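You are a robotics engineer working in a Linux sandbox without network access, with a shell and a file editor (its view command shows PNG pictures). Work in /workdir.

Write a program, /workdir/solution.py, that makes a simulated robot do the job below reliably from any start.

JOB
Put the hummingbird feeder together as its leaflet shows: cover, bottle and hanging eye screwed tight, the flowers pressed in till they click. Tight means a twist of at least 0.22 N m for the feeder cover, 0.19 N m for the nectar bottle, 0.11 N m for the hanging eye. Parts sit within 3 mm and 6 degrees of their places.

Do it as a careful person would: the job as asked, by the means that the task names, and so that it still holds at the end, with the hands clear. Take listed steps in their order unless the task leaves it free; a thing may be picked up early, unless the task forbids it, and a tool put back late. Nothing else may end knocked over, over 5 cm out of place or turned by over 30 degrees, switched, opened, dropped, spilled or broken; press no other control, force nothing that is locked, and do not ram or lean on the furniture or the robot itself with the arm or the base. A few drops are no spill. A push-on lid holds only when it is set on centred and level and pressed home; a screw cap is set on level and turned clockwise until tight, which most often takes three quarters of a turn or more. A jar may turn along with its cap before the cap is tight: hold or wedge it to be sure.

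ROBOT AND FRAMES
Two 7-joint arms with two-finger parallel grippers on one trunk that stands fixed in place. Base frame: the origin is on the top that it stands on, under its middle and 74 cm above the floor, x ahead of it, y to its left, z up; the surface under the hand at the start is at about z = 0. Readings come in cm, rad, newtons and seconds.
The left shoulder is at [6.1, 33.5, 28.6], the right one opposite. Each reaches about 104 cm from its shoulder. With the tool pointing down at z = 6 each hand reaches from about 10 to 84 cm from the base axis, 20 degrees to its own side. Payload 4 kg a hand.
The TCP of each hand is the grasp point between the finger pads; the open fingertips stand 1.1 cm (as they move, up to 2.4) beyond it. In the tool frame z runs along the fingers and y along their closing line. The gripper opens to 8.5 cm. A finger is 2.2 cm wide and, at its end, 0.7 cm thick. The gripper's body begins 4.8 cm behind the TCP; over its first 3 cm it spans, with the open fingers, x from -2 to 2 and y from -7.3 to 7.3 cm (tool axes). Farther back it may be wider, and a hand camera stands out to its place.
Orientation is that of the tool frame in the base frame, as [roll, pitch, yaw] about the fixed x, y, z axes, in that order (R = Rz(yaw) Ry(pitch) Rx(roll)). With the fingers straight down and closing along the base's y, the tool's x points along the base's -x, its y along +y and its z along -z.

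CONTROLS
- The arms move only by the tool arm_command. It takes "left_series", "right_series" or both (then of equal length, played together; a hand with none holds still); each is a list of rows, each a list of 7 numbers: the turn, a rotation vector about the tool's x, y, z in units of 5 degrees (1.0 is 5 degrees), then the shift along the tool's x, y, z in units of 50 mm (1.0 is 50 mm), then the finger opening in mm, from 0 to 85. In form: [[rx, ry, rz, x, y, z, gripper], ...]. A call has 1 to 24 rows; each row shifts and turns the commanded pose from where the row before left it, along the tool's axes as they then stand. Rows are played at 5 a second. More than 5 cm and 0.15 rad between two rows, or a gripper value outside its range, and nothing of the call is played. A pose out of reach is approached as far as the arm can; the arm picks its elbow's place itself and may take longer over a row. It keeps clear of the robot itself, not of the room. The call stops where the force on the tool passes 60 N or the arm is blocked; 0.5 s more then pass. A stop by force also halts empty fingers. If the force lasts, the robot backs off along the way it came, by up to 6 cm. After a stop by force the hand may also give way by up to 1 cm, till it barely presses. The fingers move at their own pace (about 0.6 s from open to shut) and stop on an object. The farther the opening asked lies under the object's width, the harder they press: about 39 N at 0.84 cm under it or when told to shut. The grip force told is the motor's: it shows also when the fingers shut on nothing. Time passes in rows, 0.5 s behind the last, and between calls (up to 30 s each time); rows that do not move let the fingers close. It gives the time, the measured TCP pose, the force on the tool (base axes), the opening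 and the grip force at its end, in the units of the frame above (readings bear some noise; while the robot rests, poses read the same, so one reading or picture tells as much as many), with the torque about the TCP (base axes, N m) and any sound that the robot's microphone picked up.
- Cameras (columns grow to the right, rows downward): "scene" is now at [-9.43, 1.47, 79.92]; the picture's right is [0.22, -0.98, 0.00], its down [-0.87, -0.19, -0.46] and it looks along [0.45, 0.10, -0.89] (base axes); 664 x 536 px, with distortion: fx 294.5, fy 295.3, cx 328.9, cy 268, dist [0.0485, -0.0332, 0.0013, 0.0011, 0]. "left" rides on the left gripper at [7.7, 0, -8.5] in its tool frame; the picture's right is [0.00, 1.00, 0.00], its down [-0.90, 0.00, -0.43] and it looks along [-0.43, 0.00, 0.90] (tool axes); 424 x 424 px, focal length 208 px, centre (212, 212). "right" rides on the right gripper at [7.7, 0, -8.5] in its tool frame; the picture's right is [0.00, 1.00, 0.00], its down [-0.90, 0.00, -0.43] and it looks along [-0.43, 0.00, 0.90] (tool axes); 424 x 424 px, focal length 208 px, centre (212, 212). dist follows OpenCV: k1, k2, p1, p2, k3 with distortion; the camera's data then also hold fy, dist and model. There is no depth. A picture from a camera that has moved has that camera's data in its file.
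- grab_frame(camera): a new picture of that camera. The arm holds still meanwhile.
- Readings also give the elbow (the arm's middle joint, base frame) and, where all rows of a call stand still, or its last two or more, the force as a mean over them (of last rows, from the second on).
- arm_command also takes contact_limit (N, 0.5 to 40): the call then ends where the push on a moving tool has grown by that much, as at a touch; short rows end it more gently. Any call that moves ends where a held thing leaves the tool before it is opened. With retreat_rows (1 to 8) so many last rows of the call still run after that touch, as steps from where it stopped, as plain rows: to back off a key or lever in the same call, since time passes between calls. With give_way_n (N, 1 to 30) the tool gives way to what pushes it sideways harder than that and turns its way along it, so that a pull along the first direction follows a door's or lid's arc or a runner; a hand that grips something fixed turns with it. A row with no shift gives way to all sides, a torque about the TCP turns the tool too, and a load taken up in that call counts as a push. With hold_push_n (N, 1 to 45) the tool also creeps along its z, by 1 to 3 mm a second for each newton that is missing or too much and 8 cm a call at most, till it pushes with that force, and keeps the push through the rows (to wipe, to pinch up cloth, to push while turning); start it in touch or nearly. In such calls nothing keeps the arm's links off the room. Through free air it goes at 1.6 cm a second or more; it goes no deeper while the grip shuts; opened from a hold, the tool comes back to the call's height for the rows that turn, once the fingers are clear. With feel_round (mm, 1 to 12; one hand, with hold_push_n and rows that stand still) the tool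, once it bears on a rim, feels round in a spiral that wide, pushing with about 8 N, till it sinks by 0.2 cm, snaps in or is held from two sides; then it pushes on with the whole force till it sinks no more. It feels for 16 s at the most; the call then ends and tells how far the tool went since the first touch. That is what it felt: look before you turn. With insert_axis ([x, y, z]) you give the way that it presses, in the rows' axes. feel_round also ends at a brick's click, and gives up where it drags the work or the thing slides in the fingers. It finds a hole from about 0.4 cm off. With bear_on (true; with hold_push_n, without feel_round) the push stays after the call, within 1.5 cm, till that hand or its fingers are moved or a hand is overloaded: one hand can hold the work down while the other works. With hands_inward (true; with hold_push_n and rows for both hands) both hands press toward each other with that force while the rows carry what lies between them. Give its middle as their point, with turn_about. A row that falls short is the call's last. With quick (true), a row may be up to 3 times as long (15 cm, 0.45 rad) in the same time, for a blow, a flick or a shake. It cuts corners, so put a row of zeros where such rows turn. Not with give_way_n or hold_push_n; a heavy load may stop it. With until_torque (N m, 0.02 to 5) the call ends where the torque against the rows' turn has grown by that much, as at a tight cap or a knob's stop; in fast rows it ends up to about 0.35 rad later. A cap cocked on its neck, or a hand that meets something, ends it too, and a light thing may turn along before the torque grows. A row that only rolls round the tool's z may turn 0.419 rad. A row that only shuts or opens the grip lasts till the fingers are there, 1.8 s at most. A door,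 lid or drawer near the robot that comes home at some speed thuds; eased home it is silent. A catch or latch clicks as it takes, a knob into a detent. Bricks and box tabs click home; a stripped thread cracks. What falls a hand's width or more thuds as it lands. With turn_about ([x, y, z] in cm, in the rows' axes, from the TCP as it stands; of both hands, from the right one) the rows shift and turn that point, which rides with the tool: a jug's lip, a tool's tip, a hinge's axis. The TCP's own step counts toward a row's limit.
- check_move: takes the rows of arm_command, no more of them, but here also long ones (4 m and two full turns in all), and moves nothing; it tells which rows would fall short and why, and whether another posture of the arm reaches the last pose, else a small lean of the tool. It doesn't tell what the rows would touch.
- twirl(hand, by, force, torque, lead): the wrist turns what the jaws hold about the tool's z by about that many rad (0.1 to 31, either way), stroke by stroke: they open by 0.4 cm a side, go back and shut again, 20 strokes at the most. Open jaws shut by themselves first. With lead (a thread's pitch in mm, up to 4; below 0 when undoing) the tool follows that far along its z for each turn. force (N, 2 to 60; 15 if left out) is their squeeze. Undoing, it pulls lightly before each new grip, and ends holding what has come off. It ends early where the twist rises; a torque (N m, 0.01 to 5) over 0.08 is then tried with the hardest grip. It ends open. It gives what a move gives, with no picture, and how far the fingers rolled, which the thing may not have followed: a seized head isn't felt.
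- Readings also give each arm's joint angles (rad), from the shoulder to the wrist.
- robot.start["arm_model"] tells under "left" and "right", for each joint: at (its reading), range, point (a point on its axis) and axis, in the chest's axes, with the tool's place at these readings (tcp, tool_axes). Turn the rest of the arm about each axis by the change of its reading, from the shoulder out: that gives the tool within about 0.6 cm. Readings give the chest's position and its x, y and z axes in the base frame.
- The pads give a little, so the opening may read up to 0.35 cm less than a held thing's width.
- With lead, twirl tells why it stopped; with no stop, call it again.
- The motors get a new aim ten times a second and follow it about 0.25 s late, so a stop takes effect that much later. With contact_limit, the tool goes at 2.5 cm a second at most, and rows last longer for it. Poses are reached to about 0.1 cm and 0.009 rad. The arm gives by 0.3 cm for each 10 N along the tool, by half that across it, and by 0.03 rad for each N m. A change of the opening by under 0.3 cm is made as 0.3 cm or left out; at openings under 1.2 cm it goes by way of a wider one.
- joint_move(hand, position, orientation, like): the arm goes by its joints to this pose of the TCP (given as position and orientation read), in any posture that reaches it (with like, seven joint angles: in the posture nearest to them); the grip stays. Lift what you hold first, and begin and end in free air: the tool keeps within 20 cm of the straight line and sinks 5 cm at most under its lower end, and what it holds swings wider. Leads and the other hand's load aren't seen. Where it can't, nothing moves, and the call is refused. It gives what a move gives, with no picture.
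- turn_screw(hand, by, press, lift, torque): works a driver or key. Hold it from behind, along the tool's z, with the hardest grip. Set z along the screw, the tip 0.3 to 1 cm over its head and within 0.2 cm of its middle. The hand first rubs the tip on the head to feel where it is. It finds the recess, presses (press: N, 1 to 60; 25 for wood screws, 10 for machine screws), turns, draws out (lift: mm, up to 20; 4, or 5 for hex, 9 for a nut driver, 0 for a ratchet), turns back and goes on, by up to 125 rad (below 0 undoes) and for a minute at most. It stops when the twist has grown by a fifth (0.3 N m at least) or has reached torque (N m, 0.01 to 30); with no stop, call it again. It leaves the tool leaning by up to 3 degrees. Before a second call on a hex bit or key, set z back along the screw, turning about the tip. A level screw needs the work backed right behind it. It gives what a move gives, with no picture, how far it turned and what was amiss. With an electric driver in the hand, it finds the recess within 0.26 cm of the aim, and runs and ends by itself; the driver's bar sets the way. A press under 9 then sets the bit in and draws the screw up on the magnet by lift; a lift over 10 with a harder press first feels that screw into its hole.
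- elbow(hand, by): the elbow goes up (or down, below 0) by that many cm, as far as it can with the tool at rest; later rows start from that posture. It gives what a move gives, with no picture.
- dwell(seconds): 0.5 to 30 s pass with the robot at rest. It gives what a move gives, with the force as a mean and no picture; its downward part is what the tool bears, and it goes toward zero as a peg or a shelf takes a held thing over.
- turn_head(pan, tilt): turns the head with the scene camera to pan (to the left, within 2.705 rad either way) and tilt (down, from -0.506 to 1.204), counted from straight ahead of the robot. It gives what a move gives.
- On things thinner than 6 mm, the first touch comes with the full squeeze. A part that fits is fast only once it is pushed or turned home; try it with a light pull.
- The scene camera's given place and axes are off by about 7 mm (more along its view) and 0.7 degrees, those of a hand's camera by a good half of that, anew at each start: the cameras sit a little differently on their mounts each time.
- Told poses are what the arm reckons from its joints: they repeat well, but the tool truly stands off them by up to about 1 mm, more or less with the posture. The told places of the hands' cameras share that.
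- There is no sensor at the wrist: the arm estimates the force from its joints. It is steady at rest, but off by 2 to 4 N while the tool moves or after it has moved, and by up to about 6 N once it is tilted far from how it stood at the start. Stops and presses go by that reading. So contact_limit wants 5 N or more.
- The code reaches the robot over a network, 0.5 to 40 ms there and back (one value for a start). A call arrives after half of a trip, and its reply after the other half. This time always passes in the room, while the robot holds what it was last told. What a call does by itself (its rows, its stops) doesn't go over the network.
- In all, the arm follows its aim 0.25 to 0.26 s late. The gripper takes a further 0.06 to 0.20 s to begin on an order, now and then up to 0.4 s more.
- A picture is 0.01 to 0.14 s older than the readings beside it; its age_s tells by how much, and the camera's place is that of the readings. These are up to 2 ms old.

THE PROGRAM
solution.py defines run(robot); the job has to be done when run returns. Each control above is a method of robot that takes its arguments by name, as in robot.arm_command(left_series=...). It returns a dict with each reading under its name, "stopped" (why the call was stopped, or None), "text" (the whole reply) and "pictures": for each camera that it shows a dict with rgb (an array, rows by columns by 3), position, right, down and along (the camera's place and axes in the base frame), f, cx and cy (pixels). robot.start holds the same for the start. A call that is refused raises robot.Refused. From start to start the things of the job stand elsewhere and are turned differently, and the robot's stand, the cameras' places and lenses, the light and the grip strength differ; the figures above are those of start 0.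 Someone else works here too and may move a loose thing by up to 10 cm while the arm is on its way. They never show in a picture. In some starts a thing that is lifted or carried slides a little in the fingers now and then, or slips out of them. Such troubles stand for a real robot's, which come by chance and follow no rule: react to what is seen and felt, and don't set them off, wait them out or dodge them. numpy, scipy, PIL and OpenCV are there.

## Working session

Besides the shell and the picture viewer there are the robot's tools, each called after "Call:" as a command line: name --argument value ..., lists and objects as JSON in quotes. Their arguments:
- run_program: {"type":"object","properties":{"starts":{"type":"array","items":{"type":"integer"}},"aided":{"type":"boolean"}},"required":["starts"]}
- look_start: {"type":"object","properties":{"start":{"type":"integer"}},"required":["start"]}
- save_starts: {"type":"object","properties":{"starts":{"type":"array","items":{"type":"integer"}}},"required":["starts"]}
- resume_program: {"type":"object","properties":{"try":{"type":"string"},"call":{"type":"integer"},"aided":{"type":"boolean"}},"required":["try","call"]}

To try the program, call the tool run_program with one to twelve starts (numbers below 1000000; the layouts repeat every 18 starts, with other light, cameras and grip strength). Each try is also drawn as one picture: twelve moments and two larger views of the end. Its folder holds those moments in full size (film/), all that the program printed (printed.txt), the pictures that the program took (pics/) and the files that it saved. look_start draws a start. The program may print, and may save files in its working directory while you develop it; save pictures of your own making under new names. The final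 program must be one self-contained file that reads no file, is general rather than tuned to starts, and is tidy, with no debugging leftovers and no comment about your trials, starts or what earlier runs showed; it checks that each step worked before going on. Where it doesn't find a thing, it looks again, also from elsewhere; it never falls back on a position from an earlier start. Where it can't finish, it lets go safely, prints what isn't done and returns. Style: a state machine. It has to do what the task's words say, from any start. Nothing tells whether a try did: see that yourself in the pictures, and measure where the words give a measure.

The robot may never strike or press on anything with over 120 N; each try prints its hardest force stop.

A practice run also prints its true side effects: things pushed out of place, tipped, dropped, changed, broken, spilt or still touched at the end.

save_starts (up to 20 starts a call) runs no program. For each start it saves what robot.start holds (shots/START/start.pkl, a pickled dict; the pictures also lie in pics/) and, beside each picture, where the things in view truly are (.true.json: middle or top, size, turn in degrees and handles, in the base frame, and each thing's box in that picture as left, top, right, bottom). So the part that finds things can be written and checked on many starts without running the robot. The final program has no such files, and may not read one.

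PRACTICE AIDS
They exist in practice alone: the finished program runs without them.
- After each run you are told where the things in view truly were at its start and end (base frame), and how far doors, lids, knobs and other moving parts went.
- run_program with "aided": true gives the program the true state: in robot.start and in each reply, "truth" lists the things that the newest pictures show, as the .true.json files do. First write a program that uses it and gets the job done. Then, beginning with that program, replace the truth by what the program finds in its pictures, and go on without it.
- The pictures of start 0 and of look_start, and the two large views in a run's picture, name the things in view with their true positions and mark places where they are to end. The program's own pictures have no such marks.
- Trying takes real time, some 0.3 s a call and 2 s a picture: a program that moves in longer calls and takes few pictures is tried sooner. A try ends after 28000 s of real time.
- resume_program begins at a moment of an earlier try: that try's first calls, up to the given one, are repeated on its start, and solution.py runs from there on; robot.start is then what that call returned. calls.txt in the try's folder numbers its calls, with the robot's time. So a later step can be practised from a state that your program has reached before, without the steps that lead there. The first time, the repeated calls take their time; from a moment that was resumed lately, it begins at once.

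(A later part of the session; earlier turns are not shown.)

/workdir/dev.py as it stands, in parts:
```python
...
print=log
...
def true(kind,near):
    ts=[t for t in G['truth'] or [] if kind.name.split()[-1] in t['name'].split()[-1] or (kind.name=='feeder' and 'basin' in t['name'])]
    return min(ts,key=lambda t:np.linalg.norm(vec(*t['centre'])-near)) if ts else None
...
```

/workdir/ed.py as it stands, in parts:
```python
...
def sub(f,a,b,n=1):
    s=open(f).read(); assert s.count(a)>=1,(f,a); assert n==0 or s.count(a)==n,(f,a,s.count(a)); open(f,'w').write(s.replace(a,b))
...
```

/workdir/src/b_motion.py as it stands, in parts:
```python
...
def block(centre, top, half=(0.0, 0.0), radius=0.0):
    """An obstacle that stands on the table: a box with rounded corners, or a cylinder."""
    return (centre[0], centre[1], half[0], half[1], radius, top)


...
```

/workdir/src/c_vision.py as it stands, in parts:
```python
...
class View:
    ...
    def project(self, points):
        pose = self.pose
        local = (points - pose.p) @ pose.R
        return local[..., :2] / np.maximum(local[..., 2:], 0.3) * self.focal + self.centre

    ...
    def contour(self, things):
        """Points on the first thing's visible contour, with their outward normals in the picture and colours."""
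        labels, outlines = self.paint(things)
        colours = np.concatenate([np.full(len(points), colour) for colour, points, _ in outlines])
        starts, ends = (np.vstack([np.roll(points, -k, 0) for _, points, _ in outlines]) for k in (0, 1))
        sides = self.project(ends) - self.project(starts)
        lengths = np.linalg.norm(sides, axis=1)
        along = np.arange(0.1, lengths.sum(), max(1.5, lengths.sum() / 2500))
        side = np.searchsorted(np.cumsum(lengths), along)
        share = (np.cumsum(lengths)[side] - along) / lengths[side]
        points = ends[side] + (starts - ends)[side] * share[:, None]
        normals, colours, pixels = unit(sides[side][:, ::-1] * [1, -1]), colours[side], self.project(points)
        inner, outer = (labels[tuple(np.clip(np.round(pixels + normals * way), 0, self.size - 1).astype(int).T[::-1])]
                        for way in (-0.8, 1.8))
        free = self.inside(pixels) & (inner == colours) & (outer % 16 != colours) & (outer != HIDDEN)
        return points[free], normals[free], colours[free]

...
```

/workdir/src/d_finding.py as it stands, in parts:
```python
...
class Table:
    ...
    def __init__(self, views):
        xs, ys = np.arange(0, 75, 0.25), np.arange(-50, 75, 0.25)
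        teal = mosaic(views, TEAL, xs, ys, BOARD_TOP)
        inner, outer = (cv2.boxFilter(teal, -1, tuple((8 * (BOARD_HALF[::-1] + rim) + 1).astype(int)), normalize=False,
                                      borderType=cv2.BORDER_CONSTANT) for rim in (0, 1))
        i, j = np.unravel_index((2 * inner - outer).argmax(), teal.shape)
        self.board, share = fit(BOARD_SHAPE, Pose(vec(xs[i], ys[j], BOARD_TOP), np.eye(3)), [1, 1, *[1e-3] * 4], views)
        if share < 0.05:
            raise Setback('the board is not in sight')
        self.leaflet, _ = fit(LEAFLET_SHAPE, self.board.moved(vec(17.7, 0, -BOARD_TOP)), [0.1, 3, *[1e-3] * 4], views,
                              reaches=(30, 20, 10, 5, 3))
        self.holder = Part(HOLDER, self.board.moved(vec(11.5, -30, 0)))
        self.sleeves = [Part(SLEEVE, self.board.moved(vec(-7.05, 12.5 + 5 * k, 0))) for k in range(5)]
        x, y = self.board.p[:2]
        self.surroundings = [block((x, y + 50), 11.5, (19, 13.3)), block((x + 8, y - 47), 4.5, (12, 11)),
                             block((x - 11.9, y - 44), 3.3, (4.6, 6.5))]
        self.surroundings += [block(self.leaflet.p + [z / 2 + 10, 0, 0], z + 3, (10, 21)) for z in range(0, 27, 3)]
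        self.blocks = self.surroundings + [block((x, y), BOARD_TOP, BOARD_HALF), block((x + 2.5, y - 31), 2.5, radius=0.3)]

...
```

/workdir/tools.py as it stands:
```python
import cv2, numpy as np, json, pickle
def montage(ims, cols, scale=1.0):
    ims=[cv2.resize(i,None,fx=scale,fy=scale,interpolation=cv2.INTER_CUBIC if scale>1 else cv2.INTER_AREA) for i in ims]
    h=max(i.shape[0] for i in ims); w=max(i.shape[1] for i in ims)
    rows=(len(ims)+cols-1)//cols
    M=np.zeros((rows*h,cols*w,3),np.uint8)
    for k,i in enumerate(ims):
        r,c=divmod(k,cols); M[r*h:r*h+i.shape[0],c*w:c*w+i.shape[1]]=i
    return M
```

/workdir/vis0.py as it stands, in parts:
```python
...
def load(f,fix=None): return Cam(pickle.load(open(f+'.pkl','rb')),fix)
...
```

```bash
cd /workdir; cat src/g_job.py dev.py; cat build.py vu.py ed.py lg.sh tr.sh
```

```text
# ---------------------------------------------------------------- the job

SWEEPS = (2, 0, 29), (9, 0.6, 23), (-6, -0.6, 23)


class State(Enum):
    SURVEY = 'look the table over'
    RING = 'put the perch ring over the basin'
    COVER = 'set the cover on'
    TIGHTEN_COVER = 'screw the cover tight'
    FLOWERS = 'press the flowers in'
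    BOTTLE = 'set the bottle in'
    TIGHTEN_BOTTLE = 'screw the bottle tight'
    MOAT = 'put the ant moat over the stud'
    EYE = 'set the hanging eye on'
    TIGHTEN_EYE = 'screw the hanging eye tight'
    CHECK = 'check the feeder'
    RECOVER = 'recover'
    FINISH = 'clear the hands'


class Job:
    """The state machine. Each handler does its step and gives the next state, or raises a Setback."""
    MOST_SETBACKS = 7

    def __init__(self, robot):
        self.scene = Scene()
        self.hands = Hands(robot, self.scene)
        self.setbacks = Counter()
        self.sweeps = cycle(SWEEPS)
        self.handlers = {
            State.SURVEY: self.survey,
            State.RING: self.put_ring,
            State.COVER: lambda: self.put_on(COVER),
            State.TIGHTEN_COVER: lambda: self.tighten(COVER),
            State.FLOWERS: self.put_flower,
            State.BOTTLE: lambda: self.put_on(BOTTLE),
            State.TIGHTEN_BOTTLE: lambda: self.tighten(BOTTLE),
            State.MOAT: lambda: self.put_on(MOAT),
            State.EYE: lambda: self.put_on(EYE),
            State.TIGHTEN_EYE: lambda: self.tighten(EYE),
            State.CHECK: self.check,
            State.RECOVER: self.recover}

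    def steps_left(self):
        """The leaflet's steps that are not done yet, in their order."""
        mounted, tight = self.scene.mounted, self.scene.tight
        steps = [(State.RING, RING in mounted), (State.COVER, COVER in mounted), (State.TIGHTEN_COVER, COVER in tight),
                 (State.FLOWERS, sum(self.scene.flowers.values()) == 5), (State.BOTTLE, BOTTLE in mounted),
                 (State.TIGHTEN_BOTTLE, BOTTLE in tight), (State.MOAT, MOAT in mounted), (State.EYE, EYE in mounted),
                 (State.TIGHTEN_EYE, EYE in tight)]
        return [state for state, done in steps if not done]

    def next_step(self):
        return (self.steps_left() + [State.CHECK])[0]

    def run(self):
        state = State.SURVEY
        while state is not State.FINISH:
            print(f'step: {state.value}')
            try:
                state = self.handlers[state]()
            except Setback as setback:
                print(f'setback: {setback}')
                self.setbacks[state] += 1
                state = State.RECOVER if self.setbacks[state] < self.MOST_SETBACKS else State.FINISH
        self.finish()

    # ---- looking the table over

    def survey(self):
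        """Looks the table over, from more and more places while a part is missing."""
        scene, views = self.scene, self.sweep()
        if scene.feeder is None:
            self.find_basin(views)
            for arm in sorted(self.hands.arms, key=lambda arm: arm.is_parked):
                views += self.calibrate(arm, [view for view in views if view.camera is arm.camera])
            scene.table = Table(views)
        else:
            scene.find_feeder(views)
            scene.read_feeder(self.hands.views_of_feeder())
        for _ in SWEEPS[1:]:
            if scene.take_stock(views):
                return self.next_step()
            views += self.sweep()
        scene.take_stock(views)
        return self.next_step()

    def sweep(self):
        """Pictures of the whole table from both hands, each time from other places."""
        aside, swivel, height = next(self.sweeps)
        views = []
        for arm in sorted(self.hands.arms, key=lambda arm: (arm.is_parked, arm.side == 'left')):
            first, second = (42, 16) if arm.side == 'left' else (-2, -26)
            for x, y, tilt in ((39, first, 0), (31, first, 0.4), (31, second, 0.4), (39, second, 0)):
                poses = [Pose(vec(x, y + aside, height + 4 * k), tool_axes(np.pi + swivel, tilt)) for k in range(4)]
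                views += self.hands.view_from(arm, poses, np.arange(4))
        return views

    def find_basin(self, views):
        """Of the two wide red discs, the basin is the one that shows no holes."""
        table, discs = Table(views), []
        for found in search(replace(BASIN, least_score=0.28), views, table, [], WHOLE_TABLE, 3):
            covers = search(COVER, clearest(views, found, 1), table, [], around(found.middle, 9), 1)
            discs.append((found.score - max([cover.score for cover in covers], default=0), found))
        if not discs:
            raise Setback('the basin is not in sight')
        self.scene.table, self.scene.feeder = table, max(discs, key=lambda disc: disc[0])[1]
        self.scene.feeder.kind, self.scene.feeder.score = self.scene.feeder_kind(), 0
        self.scene.loose = [Part(Kind('unknown', BASIN_SHAPE, RED, [(17, 3)], []), self.scene.table.holder.pose)]

    def calibrate(self, arm, views):
        """Finds how the hand's camera sits on its mount, from pictures of the basin taken from three sides."""
        basin, close = self.scene.feeder, []
        for azimuth, distance in ((np.pi + 1.5, 11), (np.pi, 15), (np.pi - 1.5, 11)):
            close += self.hands.view_of(arm, basin.middle, distance, azimuth)
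        flat = Pose(vec(*basin.pose.p[:2], BOARD_TOP), np.eye(3))
        pose, share = fit(BASIN_SHAPE, flat, [3, 3, 0.01, 0.002, 0.002, 0.002], views + close,
                          reaches=(20, 14, 8, 5, 3, 2, 2), mount_spread=[0.5] * 3 + [0.01] * 3)
        if len(close) < 2 or share < 0.6:
            self.scene.feeder, arm.camera.mount = None, Camera().mount
            raise Setback(f'the pictures of the {arm.side} camera do not agree')
        basin.pose, arm.camera.calibrated = pose, True
        return close

    # ---- the leaflet's steps

    def fetch(self, kind, seats):
        """Takes a part of this kind in a grip that suits one of the seats; where it lies so that no grip does,
        it is first stood up or laid down elsewhere."""
        scene, hands = self.scene, self.hands
        for _ in range(7):
            parts = sorted((part for part in scene.loose if part.kind is kind), key=lambda part: part.middle[0])
            if not parts:
                raise Setback(f'no {kind.name} is in sight')
            choices = (hands.plans(part, places(part)) for places in (lambda _: seats, scene.stands, scene.beds) for part in parts)
            plan = hands.take(next(filter(None, choices), []))
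            if plan and plan.seats is seats:
                return
            if plan:
                hands.put_aside(plan.seats)
        raise Setback(f'the {kind.name} does not come into a useful grip')

    def put_ring(self):
        """Clears what lies where the ring is to go, then puts the ring over the basin."""
        scene, hands = self.scene, self.hands
        for _ in range(7):
            parts = scene.in_way_of_ring()
            if not parts:
                return self.put_on(RING)
            plan = hands.take(hands.plans(parts[0], scene.stands(parts[0])) or hands.plans(parts[0], scene.beds(parts[0])))
            if plan:
                hands.put_aside(plan.seats)
        raise Setback('the place for the perch ring does not get clear')

    def put_on(self, kind):
        scene, hands = self.scene, self.hands
        seats = [scene.seat(kind)]
        self.fetch(kind, seats)
        hands.lower_into(*hands.carry(seats))
        scene.mount(kind)
        hands.release()
        if not JOINTS[kind].turns:
            self.verify(kind)
        return self.next_step()

    def verify(self, kind):
        """Makes sure that the part sits as low on the feeder as it should."""
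        scene, joint, views = self.scene, JOINTS[kind], self.hands.views_of_feeder(kind)
        scene.relocate(scene.feeder, views)
        part = scene.find_mounted(kind, views)
        if not part or part.pose.p[2] - scene.feeder.pose.p[2] > joint.home + 0.3:
            raise Setback(f'the {kind.name} does not sit in its place')

    def tighten(self, kind):
        self.hands.screw(kind)
        self.verify(kind)
        self.scene.tight.add(kind)
        return self.next_step()

    def put_flower(self):
        """Puts one more flower in, after pressing home any that has not been heard to click."""
        scene, hands = self.scene, self.hands
        for hole, pressed in scene.flowers.items():
            if not pressed:
                hands.press_home(scene.on_feeder(FLOWER, hole))
                scene.plant(hole, True)
                return self.next_step()
        seats = [scene.seat(FLOWER, hole) for hole in range(5) if hole not in scene.flowers]
        self.fetch(FLOWER, seats)
        seat, tool = hands.carry(seats)
        scene.plant(seat.hole, hands.press_in(seat, tool))
        hands.release()
        return self.next_step()

    def check(self):
        self.scene.read_feeder(self.hands.views_of_feeder())
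        if self.steps_left():
            raise Setback('the feeder is not complete')
        return State.FINISH

    # ---- when something went wrong, and at the end

    def recover(self):
        self.free_hands()
        return State.SURVEY

    def free_hands(self):
        """Puts down what is still held, opens the fingers and lifts the working hand clear."""
        hands = self.hands
        if hands.hold and hands.hold.arm.gap > 0.2:
            hands.let_go()
        hands.hold = None
        for arm in hands.arms:
            arm.load = NO_LOAD
            if not arm.is_parked:
                arm.set_opening(min(arm.gap + 1.2, 8.5))
                arm.play(line(arm.pose, backed(arm.pose, LOOK_OFFSETS[3]), 1.5))

    def finish(self):
        try:
            self.free_hands()
            for arm in self.hands.arms:
                arm.park()
        except Setback as setback:
            print(f'setback: {setback}')
        left = ', '.join(state.value for state in self.steps_left())
        print(f'not done: {left}' if left else 'the feeder is put together')


def run(robot):
    Job(robot).run()


# ======== dev hooks
import pickle, time, traceback, builtins, functools
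np.set_printoptions(precision=2,suppress=True,linewidth=200)
G=dict(n=0,calls=0,truth=None,job=None)
def log(*a):
    j=G['job']; s=' '.join([f"[{G['calls']} {j.hands.arms[0].link.last['t']:.0f}s]" if j else '']+[('%.2f'%x if isinstance(x,float) else str(x)) for x in a])
    open('log.txt','a').write(s+'\n')
    if any(w in s for w in ('setback','not done','put together','Traceback')): builtins.print(s[:400])
print=log
def hook(cls,name):
    def deco(f):
        raw=cls.__dict__[name] if cls else None
        orig=getattr(cls,name) if cls else globals()[name]
        w=lambda *a,**k:f(orig,*a,**k)
        if cls: setattr(cls,name,staticmethod(w) if isinstance(raw,staticmethod) else w)
        else: globals()[name]=w
    return deco
def true(kind,near):
    ts=[t for t in G['truth'] or [] if kind.name.split()[-1] in t['name'].split()[-1] or (kind.name=='feeder' and 'basin' in t['name'])]
    return min(ts,key=lambda t:np.linalg.norm(vec(*t['centre'])-near)) if ts else None
def err(kind,pose):
    if kind is None: return ''
    mid=pose.place(UP*(1.7 if kind.name=='feeder' else kind.length/2)); t=true(kind,mid)
    return f"{kind.name.split()[-1]} {mid} lean {np.degrees(pose.lean):.0f}"+(f" ERR {mid-t['centre']} t{t['tilt']}" if t else '')
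@hook(Link,'call')
def _(o,self,control,**k):
    r=o(self,control,**k); G['calls']+=1
    if r.get('truth'): G['truth']=r['truth']
    G['reply']=r
    if 'left_position' in r:
        h=k.get('hand') or ('left' if 'left_series' in k else 'right'); rows=np.array(k.get(h+'_series',[[0]*7]))
        open('trace.txt','a').write(f"{G['calls']} {r['t']:.1f} {control[:5]} {h[0]} n{len(rows)} sum {rows[:,:6].sum(0)*5} g{rows[-1,6]:.0f} {({a:b for a,b in k.items() if 'series' not in a and control=='arm_command'})} p{vec(*r[h+'_position'])} o{vec(*r[h+'_orientation'])} F{vec(*r[h+'_ft_force'])} T{vec(*r[h+'_wrist_torque'])} gap {r[h+'_finger_gap']} {r['stopped'] or ''}\n")
    for x in r['text'].split('\n'):
        if 'heard' in x or 'reach' in x or 'limit of' in x: log('   !',x[:160])
    if r['stopped'] and 'contact_limit' not in k and 'until_torque' not in k: log('   ! stopped',r['stopped'][:200])
    return r
@hook(Arm,'look')
def _(o,self):
    v=o(self); p=G['reply']['pictures'][self.side]; v.n=G['calls']
    ok,png=cv2.imencode('.png',p['rgb'])
    pickle.dump(dict({k:x for k,x in p.items() if k!='rgb'},png=png,truth=G['truth'],tool=(v.tool.p,v.tool.R),gap=self.gap,side=self.side,mount=(self.camera.mount.p,self.camera.mount.R),cast=self.camera.cast),open('v%04d.pkl'%G['calls'],'wb'))
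    return v
@hook(Arm,'travel')
def _(o,self,goal,then=(),*a):
    t0=time.process_time()
    try: return o(self,goal,then,*a)
    except NoWay as e:
        log('   noway',self.side,self.pose.p,'->',goal.p,e,'cpu',time.process_time()-t0)
        pickle.dump(dict(side=self.side,last={k:x for k,x in self.link.last.items() if k!='pictures'},goal=(goal.p,goal.R),then=[(x.p,x.R) for x in then],blocks=self.obstacles(),load=self.load,opening=self.opening),open('noway%04d.pkl'%G['calls'],'wb')); raise
@hook(Scene,'relocate')
def _(o,self,part,views):
    m=o(self,part,views); log('  seen',err(part.kind,part.pose),'moved',m,'score',float(part.score)); return m
@hook(None,'measure')
def _(o,*a,**k):
    p=o(*a,**k); G['score']=float(p.score); return p
@hook(Scene,'take_stock')
def _(o,self,views):
    r=o(self,views); T=[t for v in views for t in pickle.load(open('v%04d.pkl'%v.n,'rb'))['truth'] or []]; G['truth']=T
    for p in self.loose: log('  stock',err(p.kind,p.pose),float(p.score))
    return r
@hook(Hands,'approach')
def _(o,self,plans,then=()):
    p,v=o(self,plans,then); log('  plan',p.arm.side,p.part.kind.name,'tilt',float(p.grasp.tilt),'h',p.grasp.height,'cost',float(p.cost),'tool z',p.tool.axis,'to',*{(s.carrier.kind.name if s.carrier.kind else 'spot') for s in p.seats}); return p,v
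@hook(Hands,'close_on')
def _(o,self,plan,tool):
    o(self,plan,tool); log('  gap',plan.arm.gap)
@hook(Hands,'look_at_held')
def _(o,self,*a):
    b=self.hold.pose; v=o(self,*a); h=self.hold; t=true(h.part.kind,(v.tool@h.pose).place(UP*h.part.kind.length/2)); log('  held',err(h.part.kind,v.tool@h.pose),'ch',h.pose.p-b.p,'%.1fd'%np.degrees(np.linalg.norm(h.pose.axis-b.axis)),'TRUE' if t else '',v.tool.inverse().place(t['centre']) if t else ''); return v
@hook(Hands,'lower_into')
def _(o,self,seat,tool):
    G['touch']=[]; arm=self.hold.arm
    try: o(self,seat,tool)
    finally: log('  lowered',[round(float(z-tool.p[2]),2) for z in G['touch']],'at',arm.pose.p-tool.p,'tool z',tool.axis)
@hook(Hands,'press_in')
def _(o,self,seat,tool):
    G['touch']=[]; arm=self.hold.arm
    try: return o(self,seat,tool)
    finally: log('  pressed',[round(float(z-tool.p[2]),2) for z in G['touch']],'at',arm.pose.p-tool.p,'tool z',tool.axis)
@hook(Arm,'touch')
def _(o,self,*a,**k):
    r=o(self,*a,**k); G.setdefault('touch',[]).append(self.pose.p[2]); return r
@hook(Arm,'play')
def _(o,self,path,**k):
    b=self.pose; r=o(self,path,**k)
    if 'hold_push_n' in k: log('   push',k['hold_push_n'],'feel' if 'feel_round' in k else '','rows',len(path),'d',self.pose.p-b.p,'F',self.reading('ft_force'),'Tz',float(self.reading('wrist_torque')[2]),(r['stopped'] or '')[:30])
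    return r
@hook(Hands,'screw')
def _(o,self,kind):
    o(self,kind); log('  turned',float(self.scene.mounted[kind]))
@hook(Scene,'find_mounted')
def _(o,self,kind,views):
    p=o(self,kind,views); log('  on feeder',err(kind,G['fit'][0]),'share',G['fit'][1]); return p
@hook(None,'fit')
def _(o,*a,**k):
    G['fit']=r=o(*a,**k); return r
@hook(Scene,'read_feeder')
def _(o,self,views):
    o(self,views); log('  read',[k.name for k in self.mounted],self.flowers)
@hook(Arm,'can_play')
def _(o,self,path):
    r=o(self,path)
    if not r: log('   cannot play',self.side,path[-1].p,path[-1].axis)
    return r
KINDS={k.name:k for k in (RING,COVER,FLOWER,BOTTLE,MOAT,EYE)}
@hook(Job,'next_step')
def _(o,self):
    s=self.scene; P=lambda p:(p.p,p.R)
    pickle.dump(dict(calls=G['calls'],board=P(s.table.board),table={k:v for k,v in s.table.__dict__.items() if k in('surroundings','blocks')},leaflet=P(s.table.leaflet),feeder=P(s.feeder.pose),mounted={k.name:h for k,h in s.mounted.items()},flowers=s.flowers,tight=[k.name for k in s.tight],
        loose=[(p.kind.name,P(p.pose),p.score) for p in s.loose],arms=[(P(a.camera.mount),a.camera.cast,a.opening) for a in self.hands.arms]),open('state%04d.pkl'%G['calls'],'wb'))
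    return o(self)
def restore(job,d):
    s=job.scene; t=s.table=Table.__new__(Table); t.__dict__.update(d['table']); t.board=Pose(*d['board']); t.leaflet=Pose(*d['leaflet'])
    t.holder=Part(HOLDER,t.board.moved(vec(11.5,-30,0))); t.sleeves=[Part(SLEEVE,t.board.moved(vec(-7.05,12.5+5*k,0))) for k in range(5)]
    s.mounted={KINDS[k]:h for k,h in d['mounted'].items()}; s.flowers=d['flowers']; s.tight={KINDS[k] for k in d['tight']}; s.feeder=Part(BASIN,Pose(*d['feeder'])); s.feeder.kind=s.feeder_kind()
    s.loose=[Part(KINDS[n],Pose(*p),sc) for n,p,sc in d['loose']]
    for a,(m,c,op) in zip(job.hands.arms,d['arms']): a.camera.mount=Pose(*m); a.camera.cast=c; a.camera.calibrated=True; a.opening=op
    G['calls']=d['calls']
def run(robot):
    if 'left_position' not in robot.start or 'arm_model' not in robot.start: robot.start=dict(RESUME['start'],**dict(robot.dwell(seconds=.5)))
    job=G['job']=Job(robot)
    if RESUME:
        restore(job,RESUME); first=job.handlers[State.SURVEY]
        def once(): job.handlers[State.SURVEY]=first; return job.next_step()
        job.handlers[State.SURVEY]=once
    job.MOST_SETBACKS=MOST
    try: job.run()
    except Exception: log(traceback.format_exc()[-900:])
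    log('cpu',time.process_time())
import sys,glob,pickle,base64
# build.py final | dev [most] [run/stateNNNN]
src=''.join(open(f).read() for f in sorted(glob.glob('src/?_*.py')))
if sys.argv[1]=='dev':
    src+=open('dev.py').read()+'MOST=%s\n'%(sys.argv[2] if len(sys.argv)>2 else 7)
    if len(sys.argv)>3:
        d=pickle.load(open(f'runs/{sys.argv[3]}.pkl','rb')); st=pickle.load(open('shots/%d/start.pkl'%(int(sys.argv[3].split('/')[0].split('start')[1])%18),'rb'))
        d['start']={k:st[k] for k in ('arm_model','chest position','chest axes')}
        src+='import base64\nRESUME=pickle.loads(base64.b64decode(%r))\n'%base64.b64encode(pickle.dumps(d))
    else: src+='RESUME=None\n'
open('solution.py','w').write(src)
# offline tools for dev-build runs
import glob,pickle,time,sys,os
exec(''.join(open(f).read() for f in sorted(glob.glob('src/?_*.py'))))
from tools import montage
np.set_printoptions(precision=2,suppress=True,linewidth=200)
def rd(r): return 'runs/'+r if os.path.isdir('runs/'+r) else sorted(glob.glob('runs/%s*'%r))[-1]
def final_cam(r,side,cache={}):
    if (r,side) not in cache:
        m,c,_=pickle.load(open(sorted(glob.glob(rd(r)+'/state????.pkl'))[-1],'rb'))['arms'][side=='right']; cam=cache[r,side]=Camera(); cam.mount=Pose(*m); cam.cast=c; cam.calibrated=True
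    return cache[r,side]
def lv(r,n,cams={}):
    d=pickle.load(open('%s/v%04d.pkl'%(rd(r),n),'rb')); d['rgb']=cv2.imdecode(d['png'],1)
    cam=final_cam(r,d['side'])
    v=View(d,cam,Pose(*d['tool']),d['gap']); v.truth=d['truth']; v.name=str(n); v.raw=d['rgb']; v.gap=d['gap']; v.side=d['side']; return v
def nums(r,a=0,b=99999): return [n for n in (int(f[-8:-4]) for f in sorted(glob.glob(rd(r)+'/v????.pkl'))) if a<=n<=b]
def lvs(r,a,b): return [lv(r,n) for n in nums(r,a,b)]
KINDS={k.name:k for k in (RING,COVER,FLOWER,BOTTLE,MOAT,EYE)}
def scene_of(r,n=None):
    fs=sorted(glob.glob(rd(r)+'/state????.pkl')); f=[f for f in fs if n is None or int(f[-8:-4])<=n][-1]; d=pickle.load(open(f,'rb'))
    s=Scene(); t=s.table=Table.__new__(Table); t.__dict__.update(d['table']); t.board=Pose(*d['board']); t.leaflet=Pose(*d['leaflet'])
    t.holder=Part(HOLDER,t.board.moved(vec(11.5,-30,0))); t.sleeves=[Part(SLEEVE,t.board.moved(vec(-7.05,12.5+5*k,0))) for k in range(5)]
    s.mounted={KINDS[k]:h for k,h in d['mounted'].items()}; s.flowers=d['flowers']; s.tight={KINDS[k] for k in d.get('tight',[])}
    if 'tight' not in d: s.tight={k for k,h in s.mounted.items() if JOINTS[k].turns and h==JOINTS[k].home}; s.mounted={k:0 for k in s.mounted}; s.flowers={h:True for h in s.flowers}
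    pass; s.feeder=Part(BASIN,Pose(*d['feeder'])); s.feeder.kind=s.feeder_kind()
    s.loose=[Part(KINDS[n],Pose(*p),sc) for n,p,sc in d['loose']]; return s
def tr(v,name): return [t for t in v.truth or [] if name in t['name']]
def draw(v,things=(),centre=None,half=212,scale=1,others=(),reach=2):
    u,w=v.project(centre) if centre is not None else (212,212); u0,w0=u-half,w-half
    im=cv2.warpAffine(v.raw[:,:,::-1],np.array([[scale,0,-u0*scale],[0,scale,-w0*scale]],float),(int(2*half*scale),)*2,flags=cv2.INTER_CUBIC)
    im=(255*(im/255.)**.8).astype(np.uint8)
    for th in things:
        P,N,C=v.contour([th,*others])
        if not len(P): continue
        o,c=v.edges(P,N,C,reach)
        for a,oo,cc in zip((v.project(P)-[u0,w0])*scale,o,c):
            cv2.circle(im,(int(a[0]*8),int(a[1]*8)),5,(255,255,0) if cc>.5 and abs(oo)<1.1 else (255,0,255),-1,cv2.LINE_AA,3)
    im=im[::-1,::-1].copy(); cv2.putText(im,v.name,(4,14),0,.45,(255,255,255),1); return im
def save(ims,cols,name='tmp/a.png',scale=1.0): cv2.imwrite(name,montage(ims,cols,scale))
class FakeRobot:
    Refused=KeyError
    def __init__(s,n): s.start=pickle.load(open('shots/%d/start.pkl'%(n%18),'rb'))
def hands_of(s,n):
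    h=Hands(FakeRobot(n),s); h.link.last=dict(h.link.last)
    for a in h.arms:
        h.link.last[a.side+'_joint angles']=a.parked_posture.tolist(); h.link.last[a.side+'_position']=a.parking.p.tolist(); h.link.last[a.side+'_orientation']=Rotation.from_matrix(a.parking.R).as_euler('xyz').tolist()
    return h
def pose_at(r,n):
    import re
    l=[l for l in open(rd(r)+'/trace.txt') if l.startswith('%d '%n)][0]
    p,o=(vec(*re.search(' '+k+r'\[(.*?)\]',l).group(1).split()) for k in 'po'); return Pose(p,Rotation.from_euler('xyz',o).as_matrix())
A,B,C,D,E,F,G=['src/'+x for x in 'a_head.py b_motion.py c_vision.py d_finding.py e_scene.py f_hands.py g_job.py'.split()]
def sub(f,a,b,n=1):
    s=open(f).read(); assert s.count(a)>=1,(f,a); assert n==0 or s.count(a)==n,(f,a,s.count(a)); open(f,'w').write(s.replace(a,b))
def cut(f,a,b,new):
    s=open(f).read(); i=s.index(a); j=s.index(b,i) if b else len(s); open(f,'w').write(s[:i]+new+s[j:])
#!/bin/bash
# lg.sh RUN START from to [width]
awk -v a=${3:-0} -v b=${4:-99999} '{n=substr($1,2)+0; if((n>=a&&n<=b)||$1!~/^\[/)print}' runs/$1_start$2/log.txt | grep -v "every row is in reach" | tr -s ' ' | cut -c1-${5:-150}
#!/bin/bash
# tr.sh RUN START a b [width]
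awk -v a=$3 -v b=$4 '$1>=a&&$1<=b' runs/$1_start$2/trace.txt | tr -s ' ' | cut -c1-${5:-200}
```

View /workdir/start0/pics/000_scene.png

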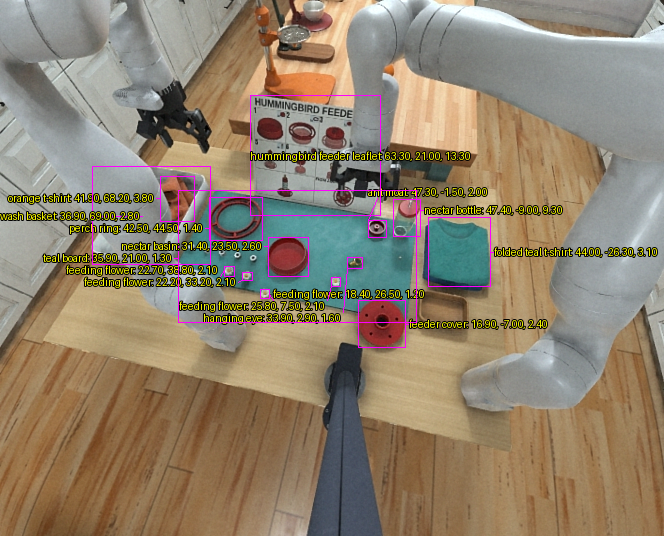

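```bash
cd /workdir; ls shots/0 shots/0/pics; python3 - <<'E'
import json,glob
for s in range(18):
    T=json.load(open(glob.glob(f'shots/{s}/pics/*scene.true.json')[0]))
    T=T if isinstance(T,list) else T.get('things',T)
    b=[t for t in T if 'board' in t['name'] or 'tray' in t['name'] or 'mat' in t['name']]
    print(s,[(t['name'],t['centre'],t.get('size')) for t in T if not any(w in t['name'] for w in ('flower','ring','basin','cover','bottle','moat','eye'))])
E
```

```text
shots/0:
pics
start.pkl

shots/0/pics:
000_left.json
000_left.png
000_left.true.json
000_right.json
000_right.png
000_right.true.json
000_scene.json
000_scene.png
000_scene.true.json
0 [('teal board', [35.9, 21.0, 1.3], [70.0, 34.0, 2.5]), ('orange t-shirt', [41.9, 68.2, 3.8], None), ('hummingbird feeder leaflet', [63.3, 21.0, 13.3], [42.0, 19.3, 26.5]), ('dryer ball', [24.7, 64.5, 3.2], [5.6, 5.6, 5.6]), ('wash basket', [36.9, 69.0, 2.8], [22.6, 35.0, 5.5]), ('folded teal t-shirt', [44.0, -26.3, 3.1], [18.9, 22.9, 2.1])]
1 [('orange t-shirt', [41.9, 68.2, 3.8], None), ('teal board', [35.9, 21.0, 1.3], [70.0, 34.0, 2.5]), ('hummingbird feeder leaflet', [63.3, 21.0, 13.3], [42.0, 19.3, 26.5]), ('dryer ball', [24.7, 64.5, 3.2], [5.6, 5.6, 5.6]), ('wash basket', [36.9, 69.0, 2.8], [22.6, 35.0, 5.5])]
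2 [('orange t-shirt', [41.9, 68.2, 3.8], None), ('teal board', [35.9, 21.0, 1.3], [70.0, 34.0, 2.5]), ('dryer ball', [24.7, 64.5, 3.2], [5.6, 5.6, 5.6]), ('wash basket', [36.9, 69.0, 2.8], [22.6, 35.0, 5.5]), ('hummingbird feeder leaflet', [63.3, 21.0, 13.3], [42.0, 19.3, 26.5])]
3 [('hummingbird feeder leaflet', [58.3, 6.0, 13.3], [42.0, 19.3, 26.5]), ('teal board', [30.9, 6.0, 1.3], [70.0, 34.0, 2.5]), ('orange t-shirt', [36.9, 53.2, 3.8], None), ('dryer ball', [19.7, 49.5, 3.2], [5.6, 5.6, 5.6]), ('wash basket', [31.9, 54.0, 2.8], [22.6, 35.0, 5.5])]
4 [('folded teal t-shirt', [44.0, -41.3, 3.1], [18.9, 22.9, 2.1]), ('folded blue t-shirt', [43.8, -41.0, 1.0], [18.9, 22.9, 2.1]), ('teal board', [35.9, 6.0, 1.3], [70.0, 34.0, 2.5]), ('hummingbird feeder leaflet', [63.3, 6.0, 13.3], [42.0, 19.3, 26.5]), ('wooden tray', [24.0, -38.0, 1.6], [13.0, 9.2, 3.2])]
5 [('hummingbird feeder leaflet', [58.3, 6.0, 13.3], [42.0, 19.3, 26.5]), ('folded teal t-shirt', [39.0, -41.3, 3.1], [18.9, 22.9, 2.1]), ('teal board', [30.9, 6.0, 1.3], [70.0, 34.0, 2.5]), ('folded blue t-shirt', [38.8, -41.0, 1.0], [18.9, 22.9, 2.1]), ('orange t-shirt', [36.9, 53.2, 3.8], None)]
6 [('orange t-shirt', [36.9, 53.2, 3.8], None), ('hummingbird feeder leaflet', [58.3, 6.0, 13.3], [42.0, 19.3, 26.5]), ('wash basket', [31.9, 54.0, 2.8], [22.6, 35.0, 5.5]), ('teal board', [30.9, 6.0, 1.3], [70.0, 34.0, 2.5]), ('dryer ball', [19.7, 49.5, 3.2], [5.6, 5.6, 5.6])]
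7 [('orange t-shirt', [36.9, 53.2, 3.8], None), ('wash basket', [31.9, 54.0, 2.8], [22.6, 35.0, 5.5]), ('hummingbird feeder leaflet', [58.3, 6.0, 13.3], [42.0, 19.3, 26.5]), ('teal board', [30.9, 6.0, 1.3], [70.0, 34.0, 2.5]), ('dryer ball', [19.7, 49.5, 3.2], [5.6, 5.6, 5.6])]
8 [('teal board', [35.9, 21.0, 1.3], [70.0, 34.0, 2.5]), ('dryer ball', [24.7, 64.5, 3.2], [5.6, 5.6, 5.6]), ('wash basket', [36.9, 69.0, 2.8], [22.6, 35.0, 5.5]), ('hummingbird feeder leaflet', [63.3, 21.0, 13.3], [42.0, 19.3, 26.5]), ('orange t-shirt', [41.9, 68.2, 3.8], None)]
9 [('hummingbird feeder leaflet', [58.3, 6.0, 13.3], [42.0, 19.3, 26.5]), ('orange t-shirt', [36.9, 53.2, 3.8], None), ('teal board', [30.9, 6.0, 1.3], [70.0, 34.0, 2.5]), ('wash basket', [31.9, 54.0, 2.8], [22.6, 35.0, 5.5]), ('folded teal t-shirt', [39.0, -41.3, 3.1], [18.9, 22.9, 2.1])]
10 [('teal board', [35.9, 21.0, 1.3], [70.0, 34.0, 2.5]), ('hummingbird feeder leaflet', [63.3, 21.0, 13.3], [42.0, 19.3, 26.5]), ('folded teal t-shirt', [44.0, -26.3, 3.1], [18.9, 22.9, 2.1]), ('wooden tray', [24.0, -23.0, 1.6], [13.0, 9.2, 3.2]), ('folded blue t-shirt', [43.8, -26.0, 1.0], [18.9, 22.9, 2.1])]
11 [('orange t-shirt', [36.9, 53.2, 3.8], None), ('wash basket', [31.9, 54.0, 2.8], [22.6, 35.0, 5.5]), ('dryer ball', [19.7, 49.5, 3.2], [5.6, 5.6, 5.6]), ('hummingbird feeder leaflet', [58.3, 6.0, 13.3], [42.0, 19.3, 26.5]), ('teal board', [30.9, 6.0, 1.3], [70.0, 34.0, 2.5])]
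12 [('orange t-shirt', [36.9, 53.2, 3.8], None), ('wash basket', [31.9, 54.0, 2.8], [22.6, 35.0, 5.5]), ('teal board', [30.9, 6.0, 1.3], [70.0, 34.0, 2.5]), ('hummingbird feeder leaflet', [58.6, 8.8, 13.3], [42.0, 19.3, 26.5]), ('dryer ball', [19.7, 49.5, 3.2], [5.6, 5.6, 5.6])]
13 [('hummingbird feeder leaflet', [58.3, 6.0, 13.3], [42.0, 19.3, 26.5]), ('teal board', [30.9, 6.0, 1.3], [70.0, 34.0, 2.5]), ('orange t-shirt', [36.9, 53.2, 3.8], None), ('wash basket', [31.9, 54.0, 2.8], [22.6, 35.0, 5.5]), ('dryer ball', [19.7, 49.5, 3.2], [5.6, 5.6, 5.6])]
14 [('orange t-shirt', [36.9, 53.2, 3.8], None), ('hummingbird feeder leaflet', [58.3, 6.0, 13.3], [42.0, 19.3, 26.5]), ('teal board', [30.9, 6.0, 1.3], [70.0, 34.0, 2.5]), ('wash basket', [31.9, 54.0, 2.8], [22.6, 35.0, 5.5]), ('citrus press', [85.0, 19.0, 27.5], [17.0, 24.1, 22.9])]
15 [('orange t-shirt', [36.9, 63.2, 3.8], None), ('teal board', [30.9, 16.0, 1.3], [70.0, 34.0, 2.5]), ('hummingbird feeder leaflet', [58.8, 16.6, 13.3], [42.0, 19.3, 26.5]), ('wash basket', [31.9, 64.0, 2.8], [22.6, 35.0, 5.5]), ('folded teal t-shirt', [39.0, -31.3, 3.1], [18.9, 22.9, 2.1]), ('folded blue t-shirt', [38.8, -31.0, 1.0], [18.9, 22.9, 2.1])]
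16 [('orange t-shirt', [36.9, 53.2, 3.8], None), ('wash basket', [31.9, 54.0, 2.8], [22.6, 35.0, 5.5]), ('hummingbird feeder leaflet', [58.3, 6.0, 13.3], [42.0, 19.3, 26.5]), ('dryer ball', [19.7, 49.5, 3.2], [5.6, 5.6, 5.6]), ('teal board', [30.9, 6.0, 1.3], [70.0, 34.0, 2.5])]
17 [('orange t-shirt', [36.9, 63.2, 3.8], None), ('wash basket', [31.9, 64.0, 2.8], [22.6, 35.0, 5.5]), ('hummingbird feeder leaflet', [58.3, 16.0, 13.3], [42.0, 19.3, 26.5]), ('teal board', [30.9, 16.0, 1.3], [70.0, 34.0, 2.5]), ('folded teal t-shirt', [39.0, -31.3, 3.1], [18.9, 22.9, 2.1]), ('folded blue t-shirt', [38.8, -31.0, 1.0], [18.9, 22.9, 2.1])]
```

```bash
cd /workdir; cat > u20.py <<'E'
import json,cv2,numpy as np
from tools import montage
ims=[]
for s,(bx,by) in ((0,(35.9,21)),(3,(30.9,6)),(4,(35.9,6)),(15,(30.9,16))):
    c=json.load(open(f'shots/{s}/pics/000_scene.json')); im=cv2.imread(f'shots/{s}/pics/000_scene.png')
    R=np.array([c['right'],c['down'],c['along']]); p=np.array(c['position'])
    K=np.array([[c.get('f',c.get('fx')),0,c['cx']],[0,c['fy'],c['cy']],[0,0,1]])
    def pr(P): return cv2.projectPoints((np.array(P,float)-p)@R.T,np.zeros(3),np.zeros(3),K,np.array(c['dist']))[0][:,0]
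    def back(px,z):
        n=cv2.undistortPoints(np.array([[px]],float),K,np.array(c['dist']))[0,0]; d=np.r_[n,1]@R; return p+d*(z-p[2])/d[2]
    if s==0: print([back(px,16).round(1) for px in ((478,153),(229,121))])
    im=cv2.resize(im,None,fx=2,fy=2)
    for z,col in ((16,(255,0,0)),):
      P=[(bx+31,by-54,z),(bx+31,by+30,z),(bx+90,by+30,z),(bx+90,by-54,z)]
      cv2.polylines(im,[np.int32(pr(P)*2)],True,col,1)
    ims.append(im[:560,300:1200])
cv2.imwrite('tmp/a.png',montage(ims,2,1.0))
E
python3 u20.py
```

```text
[array([ 70.6, -26.6,  16. ]), array([68.1, 52. , 16. ])]
```

View /workdir/tmp/a.png

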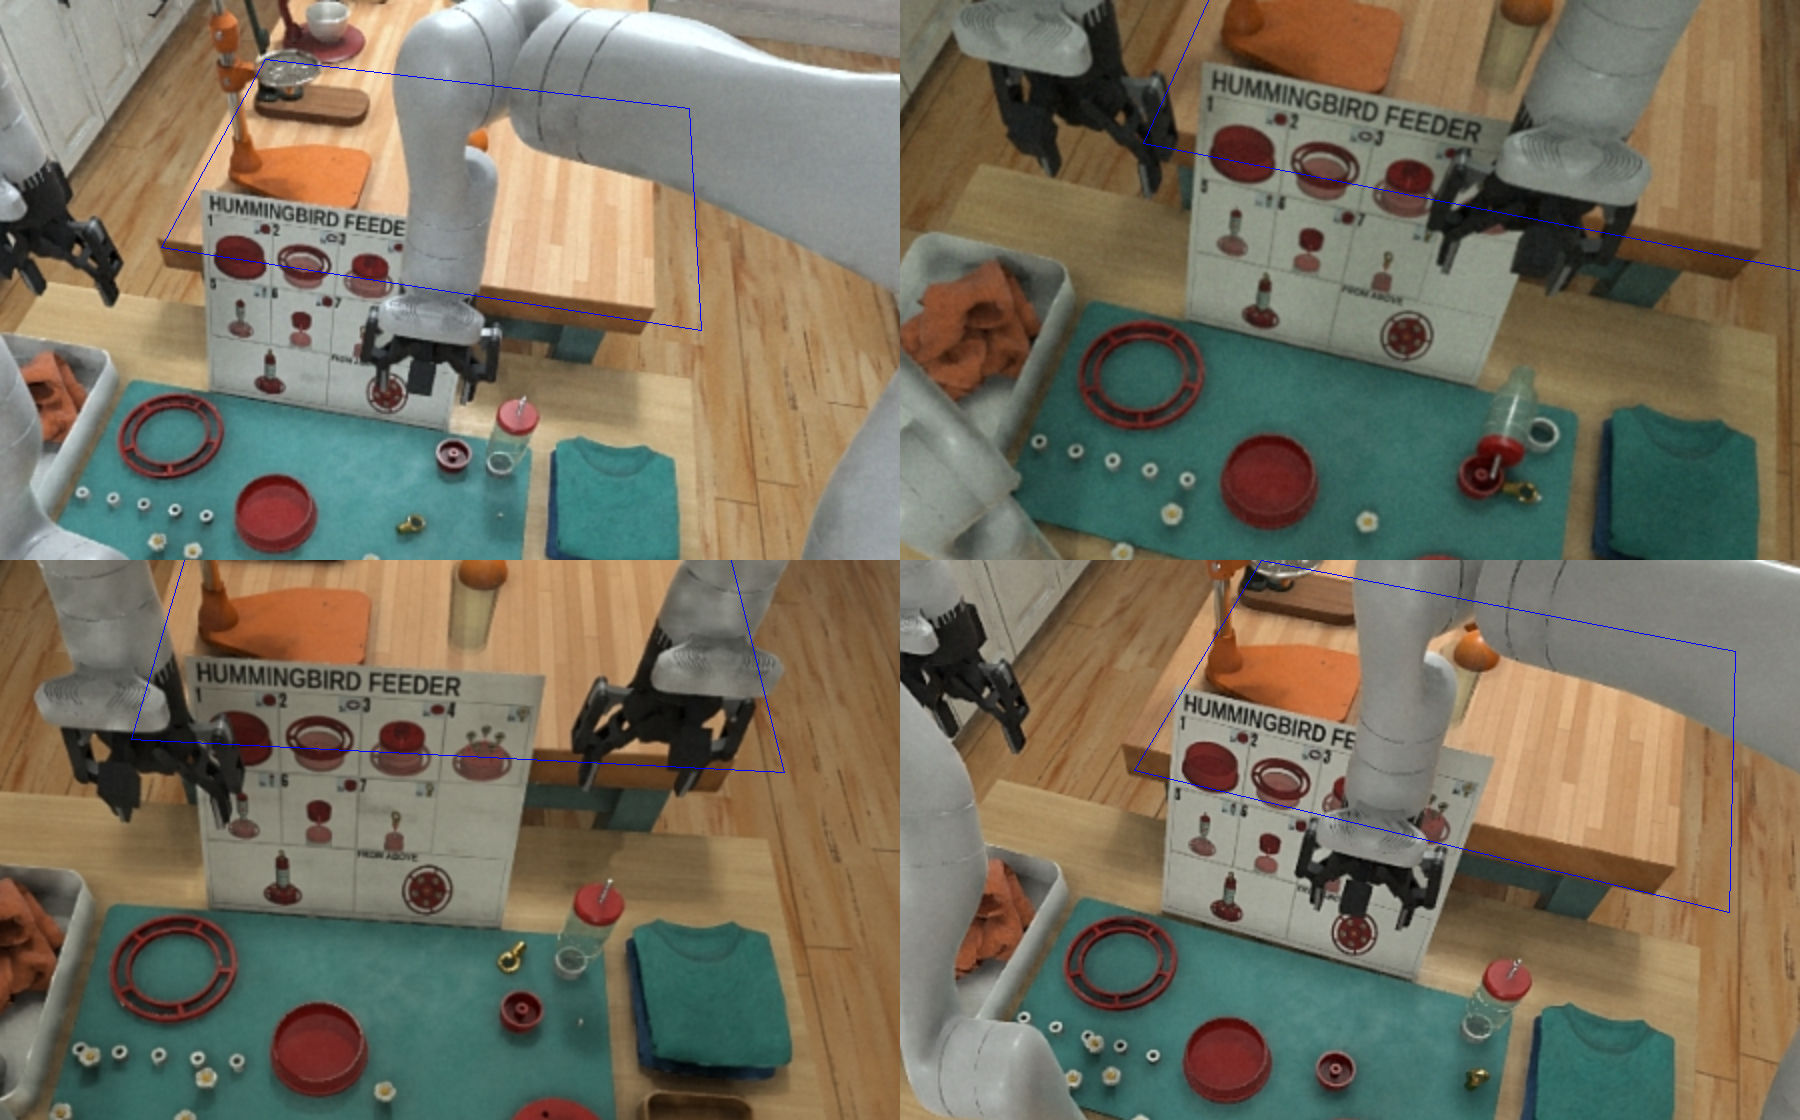

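```bash
cd /workdir; cat > e.py <<'E'
from ed import *
sub(C,"""        sides = self.project(ends) - self.project(starts)
        lengths = np.linalg.norm(sides, axis=1)
""","""        tips = self.project(np.stack([starts, ends]))
        sides, in_frame = tips[1] - tips[0], ((tips.max(0) > 0) & (tips.min(0) < self.size)).all(1)
        lengths = np.minimum(np.linalg.norm(sides, axis=1), self.size.sum()) * in_frame
""")
sub(D,"""                             block((x - 11.9, y - 44), 3.3, (4.6, 6.5))]
""","""                             block((x - 11.9, y - 44), 3.3, (4.6, 6.5)),
                             block((x + 62, y - 8), 17, (30, 41)), block((x + 62, y - 8), 42, (21, 41))]
""")
E
python3 e.py; ./lg.sh 028 1 335 365; ./lg.sh 028 2 395 470 | head -60
```

```text
[335 526s] seen bottle [58.25 -5.61 2.85] lean 90 ERR [-0.15 -0.11 0.05] t90 moved 0.04 score 0.50
[337 530s] gap 5.60
[339 531s] held bottle [58.17 -5.66 7.84] lean 91 ERR [-0.13 -0.06 0.04] t90 ch [-0.01 0. -0.01] 0.9d TRUE [0.11 0.04 1.2 ]
[339 531s] noway right [58.33 -5.71 9. ] -> [31.41 21.88 18.65] no free way for the right arm cpu 1.59
[344 546s] held bottle [34.09 25.9 19.67] lean 1 ERR [-0.11 -0. 0.07] t1 ch [ 0.04 -0.01 0.17] 0.4d TRUE [0.11 0.03 1.22]
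[344 546s] setback: the feeder is not where it was
[344 546s] step: recover
[351 555s] lowered [-0.3] at [-0.05 0.01 -0.3 ] tool z [-0. 0. -1.]
[355 559s] step: look the table over
```

```bash
cd /workdir; grep -n "bottle" runs/028_start2/log.txt | tr -s ' ' | cut -c1-170 | head -50; grep -n "setback" runs/028_start*/log.txt | cut -c1-170
```

```text
4:[42 91s] stock bottle [50.57 -1.48 3.72] lean 92 ERR [0.07 0.12 0.02] t90 0.52
140:[310 448s] step: set the bottle in
142:[315 468s] plan right nectar bottle tilt -1.33 h 8.20 cost 2.02 tool z [-0.22 0.2 -0.95] to feeder
143:[315 468s] seen bottle [50.67 -1.39 3.44] lean 90 ERR [ 0.17 0.11 -0.26] t90 moved 0.38 score 0.36
144:[317 469s] seen bottle [50.67 -1.4 3.47] lean 90 ERR [ 0.17 0.1 -0.23] t90 moved 0.07 score 0.35
146:[326 478s] held bottle [50.78 -1.39 7.9 ] lean 94 ERR [ 0.18 0.01 -0.2 ] t90 ch [ 0.05 0.16 -0.56] 3.9d TRUE [-0. 0.03 0.89]
148:[331 494s] held bottle [31.57 10.83 21.53] lean 0 ERR [-0.03 0.23 0.13] t4 ch [-0.03 -0.07 -0.07] 0.3d TRUE [-0.08 0.06 0.8 ]
150:[333 496s] held bottle [31.58 24.22 16.53] lean 0 ERR [-0.02 0.22 0.23] t4 ch [-0.01 0.01 0. ] 0.1d TRUE [-0.01 0.07 0.85]
153:[519 658s] setback: the nectar bottle does not go into its seat
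159:[556 727s] on feeder bottle [31.5 23.9 13.83] lean 0 ERR [ 1.8 26.9 10.03] t90 share 0.01
161:[556 727s] stock bottle [29.67 -2.82 3.77] lean 90 ERR [-0.03 0.18 -0.03] t90 0.65
164:[556 727s] step: set the bottle in
166:[562 750s] plan right nectar bottle tilt 1.10 h 8.20 cost 1.30 tool z [ 0.12 -0.44 -0.89] to feeder
167:[562 750s] seen bottle [29.81 -3. 3.76] lean 90 ERR [ 0.11 0. -0.04] t90 moved 0.23 score 0.64
168:[564 752s] seen bottle [29.79 -3. 3.9 ] lean 91 ERR [0.09 0. 0.1 ] t90 moved 0.16 score 0.61
170:[570 758s] held bottle [29.84 -3.21 7.95] lean 90 ERR [ 0.14 -0.11 0.05] t90 ch [-0.09 0.07 0.18] 0.6d TRUE [ 0.16 -0.05 1.1 ]
172:[575 771s] held bottle [44.49 24. 21.45] lean 0 ERR [ 0.09 0.1 -0.15] t1 ch [0.06 0.08 0.1 ] 0.5d TRUE [ 0.17 -0.06 1.09]
174:[577 773s] held bottle [31.62 23.94 16.62] lean 1 ERR [ 0.02 0.04 -0.18] t1 ch [0.01 0.02 0.09] 0.2d TRUE [0.2 0.05 1.16]
177:[582 780s] step: screw the bottle tight
179:[585 784s] plan right nectar bottle tilt 0.00 h 12.65 cost 0.05 tool z [ 0. 0. -1.] to
182:[587 786s] on feeder bottle [31.61 23.79 13.6 ] lean 0 ERR [ 0.11 -0.01 -0.2 ] t0 share 0.83
191:[628 876s] on feeder bottle [31.54 24.21 13.11] lean 0 ERR [0.04 0.01 0.01] t0 share 0.79
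226:[718 1018s] read ['perch ring', 'feeder cover', 'nectar bottle', 'ant moat'] {4: True, 2: True, 0: True, 3: True, 1: True}
267:[872 1319s] read ['perch ring', 'feeder cover', 'nectar bottle', 'ant moat', 'hanging eye'] {4: True, 2: True, 0: True, 3: True, 1: True}
runs/028_start1/log.txt:160:[344 546s] setback: the feeder is not where it was
runs/028_start10/log.txt:119:[251 372s] setback: the part slipped out of the fingers
runs/028_start10/log.txt:188:[424 659s] setback: no arm gets to the part
runs/028_start10/log.txt:197:[451 723s] setback: no arm gets to the part
runs/028_start10/log.txt:206:[485 812s] setback: no arm gets to the part
runs/028_start10/log.txt:215:[511 878s] setback: no arm gets to the part
runs/028_start11/log.txt:138:[309 554s] setback: the flower is not where it was
runs/028_start11/log.txt:210:[551 924s] setback: the flower does not come into a useful grip
runs/028_start11/log.txt:277:[753 1172s] setback: the flower does not come into a useful grip
runs/028_start11/log.txt:316:[846 1343s] setback: no way to put the nectar bottle down
runs/028_start11/log.txt:374:[1008 1653s] setback: no arm gets to the part
runs/028_start11/log.txt:387:[1042 1737s] setback: no arm gets to the part
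runs/028_start11/log.txt:396:[1066 1784s] setback: no arm gets to the part
runs/028_start11/log.txt:405:[1100 1872s] setback: no arm gets to the part
runs/028_start2/log.txt:153:[519 658s] setback: the nectar bottle does not go into its seat
runs/028_start2/log.txt:218:[679 941s] setback: the feeder is not where it was
runs/028_start3/log.txt:194:[449 742s] setback: no room to turn the hanging eye
runs/028_start7/log.txt:136:[302 441s] setback: the right arm did not arrive: stopped in row 1 (right hand): the force on the tool passed its limit at 68 N (the readings 
runs/028_start7/log.txt:232:[554 895s] setback: no room to turn the hanging eye
```

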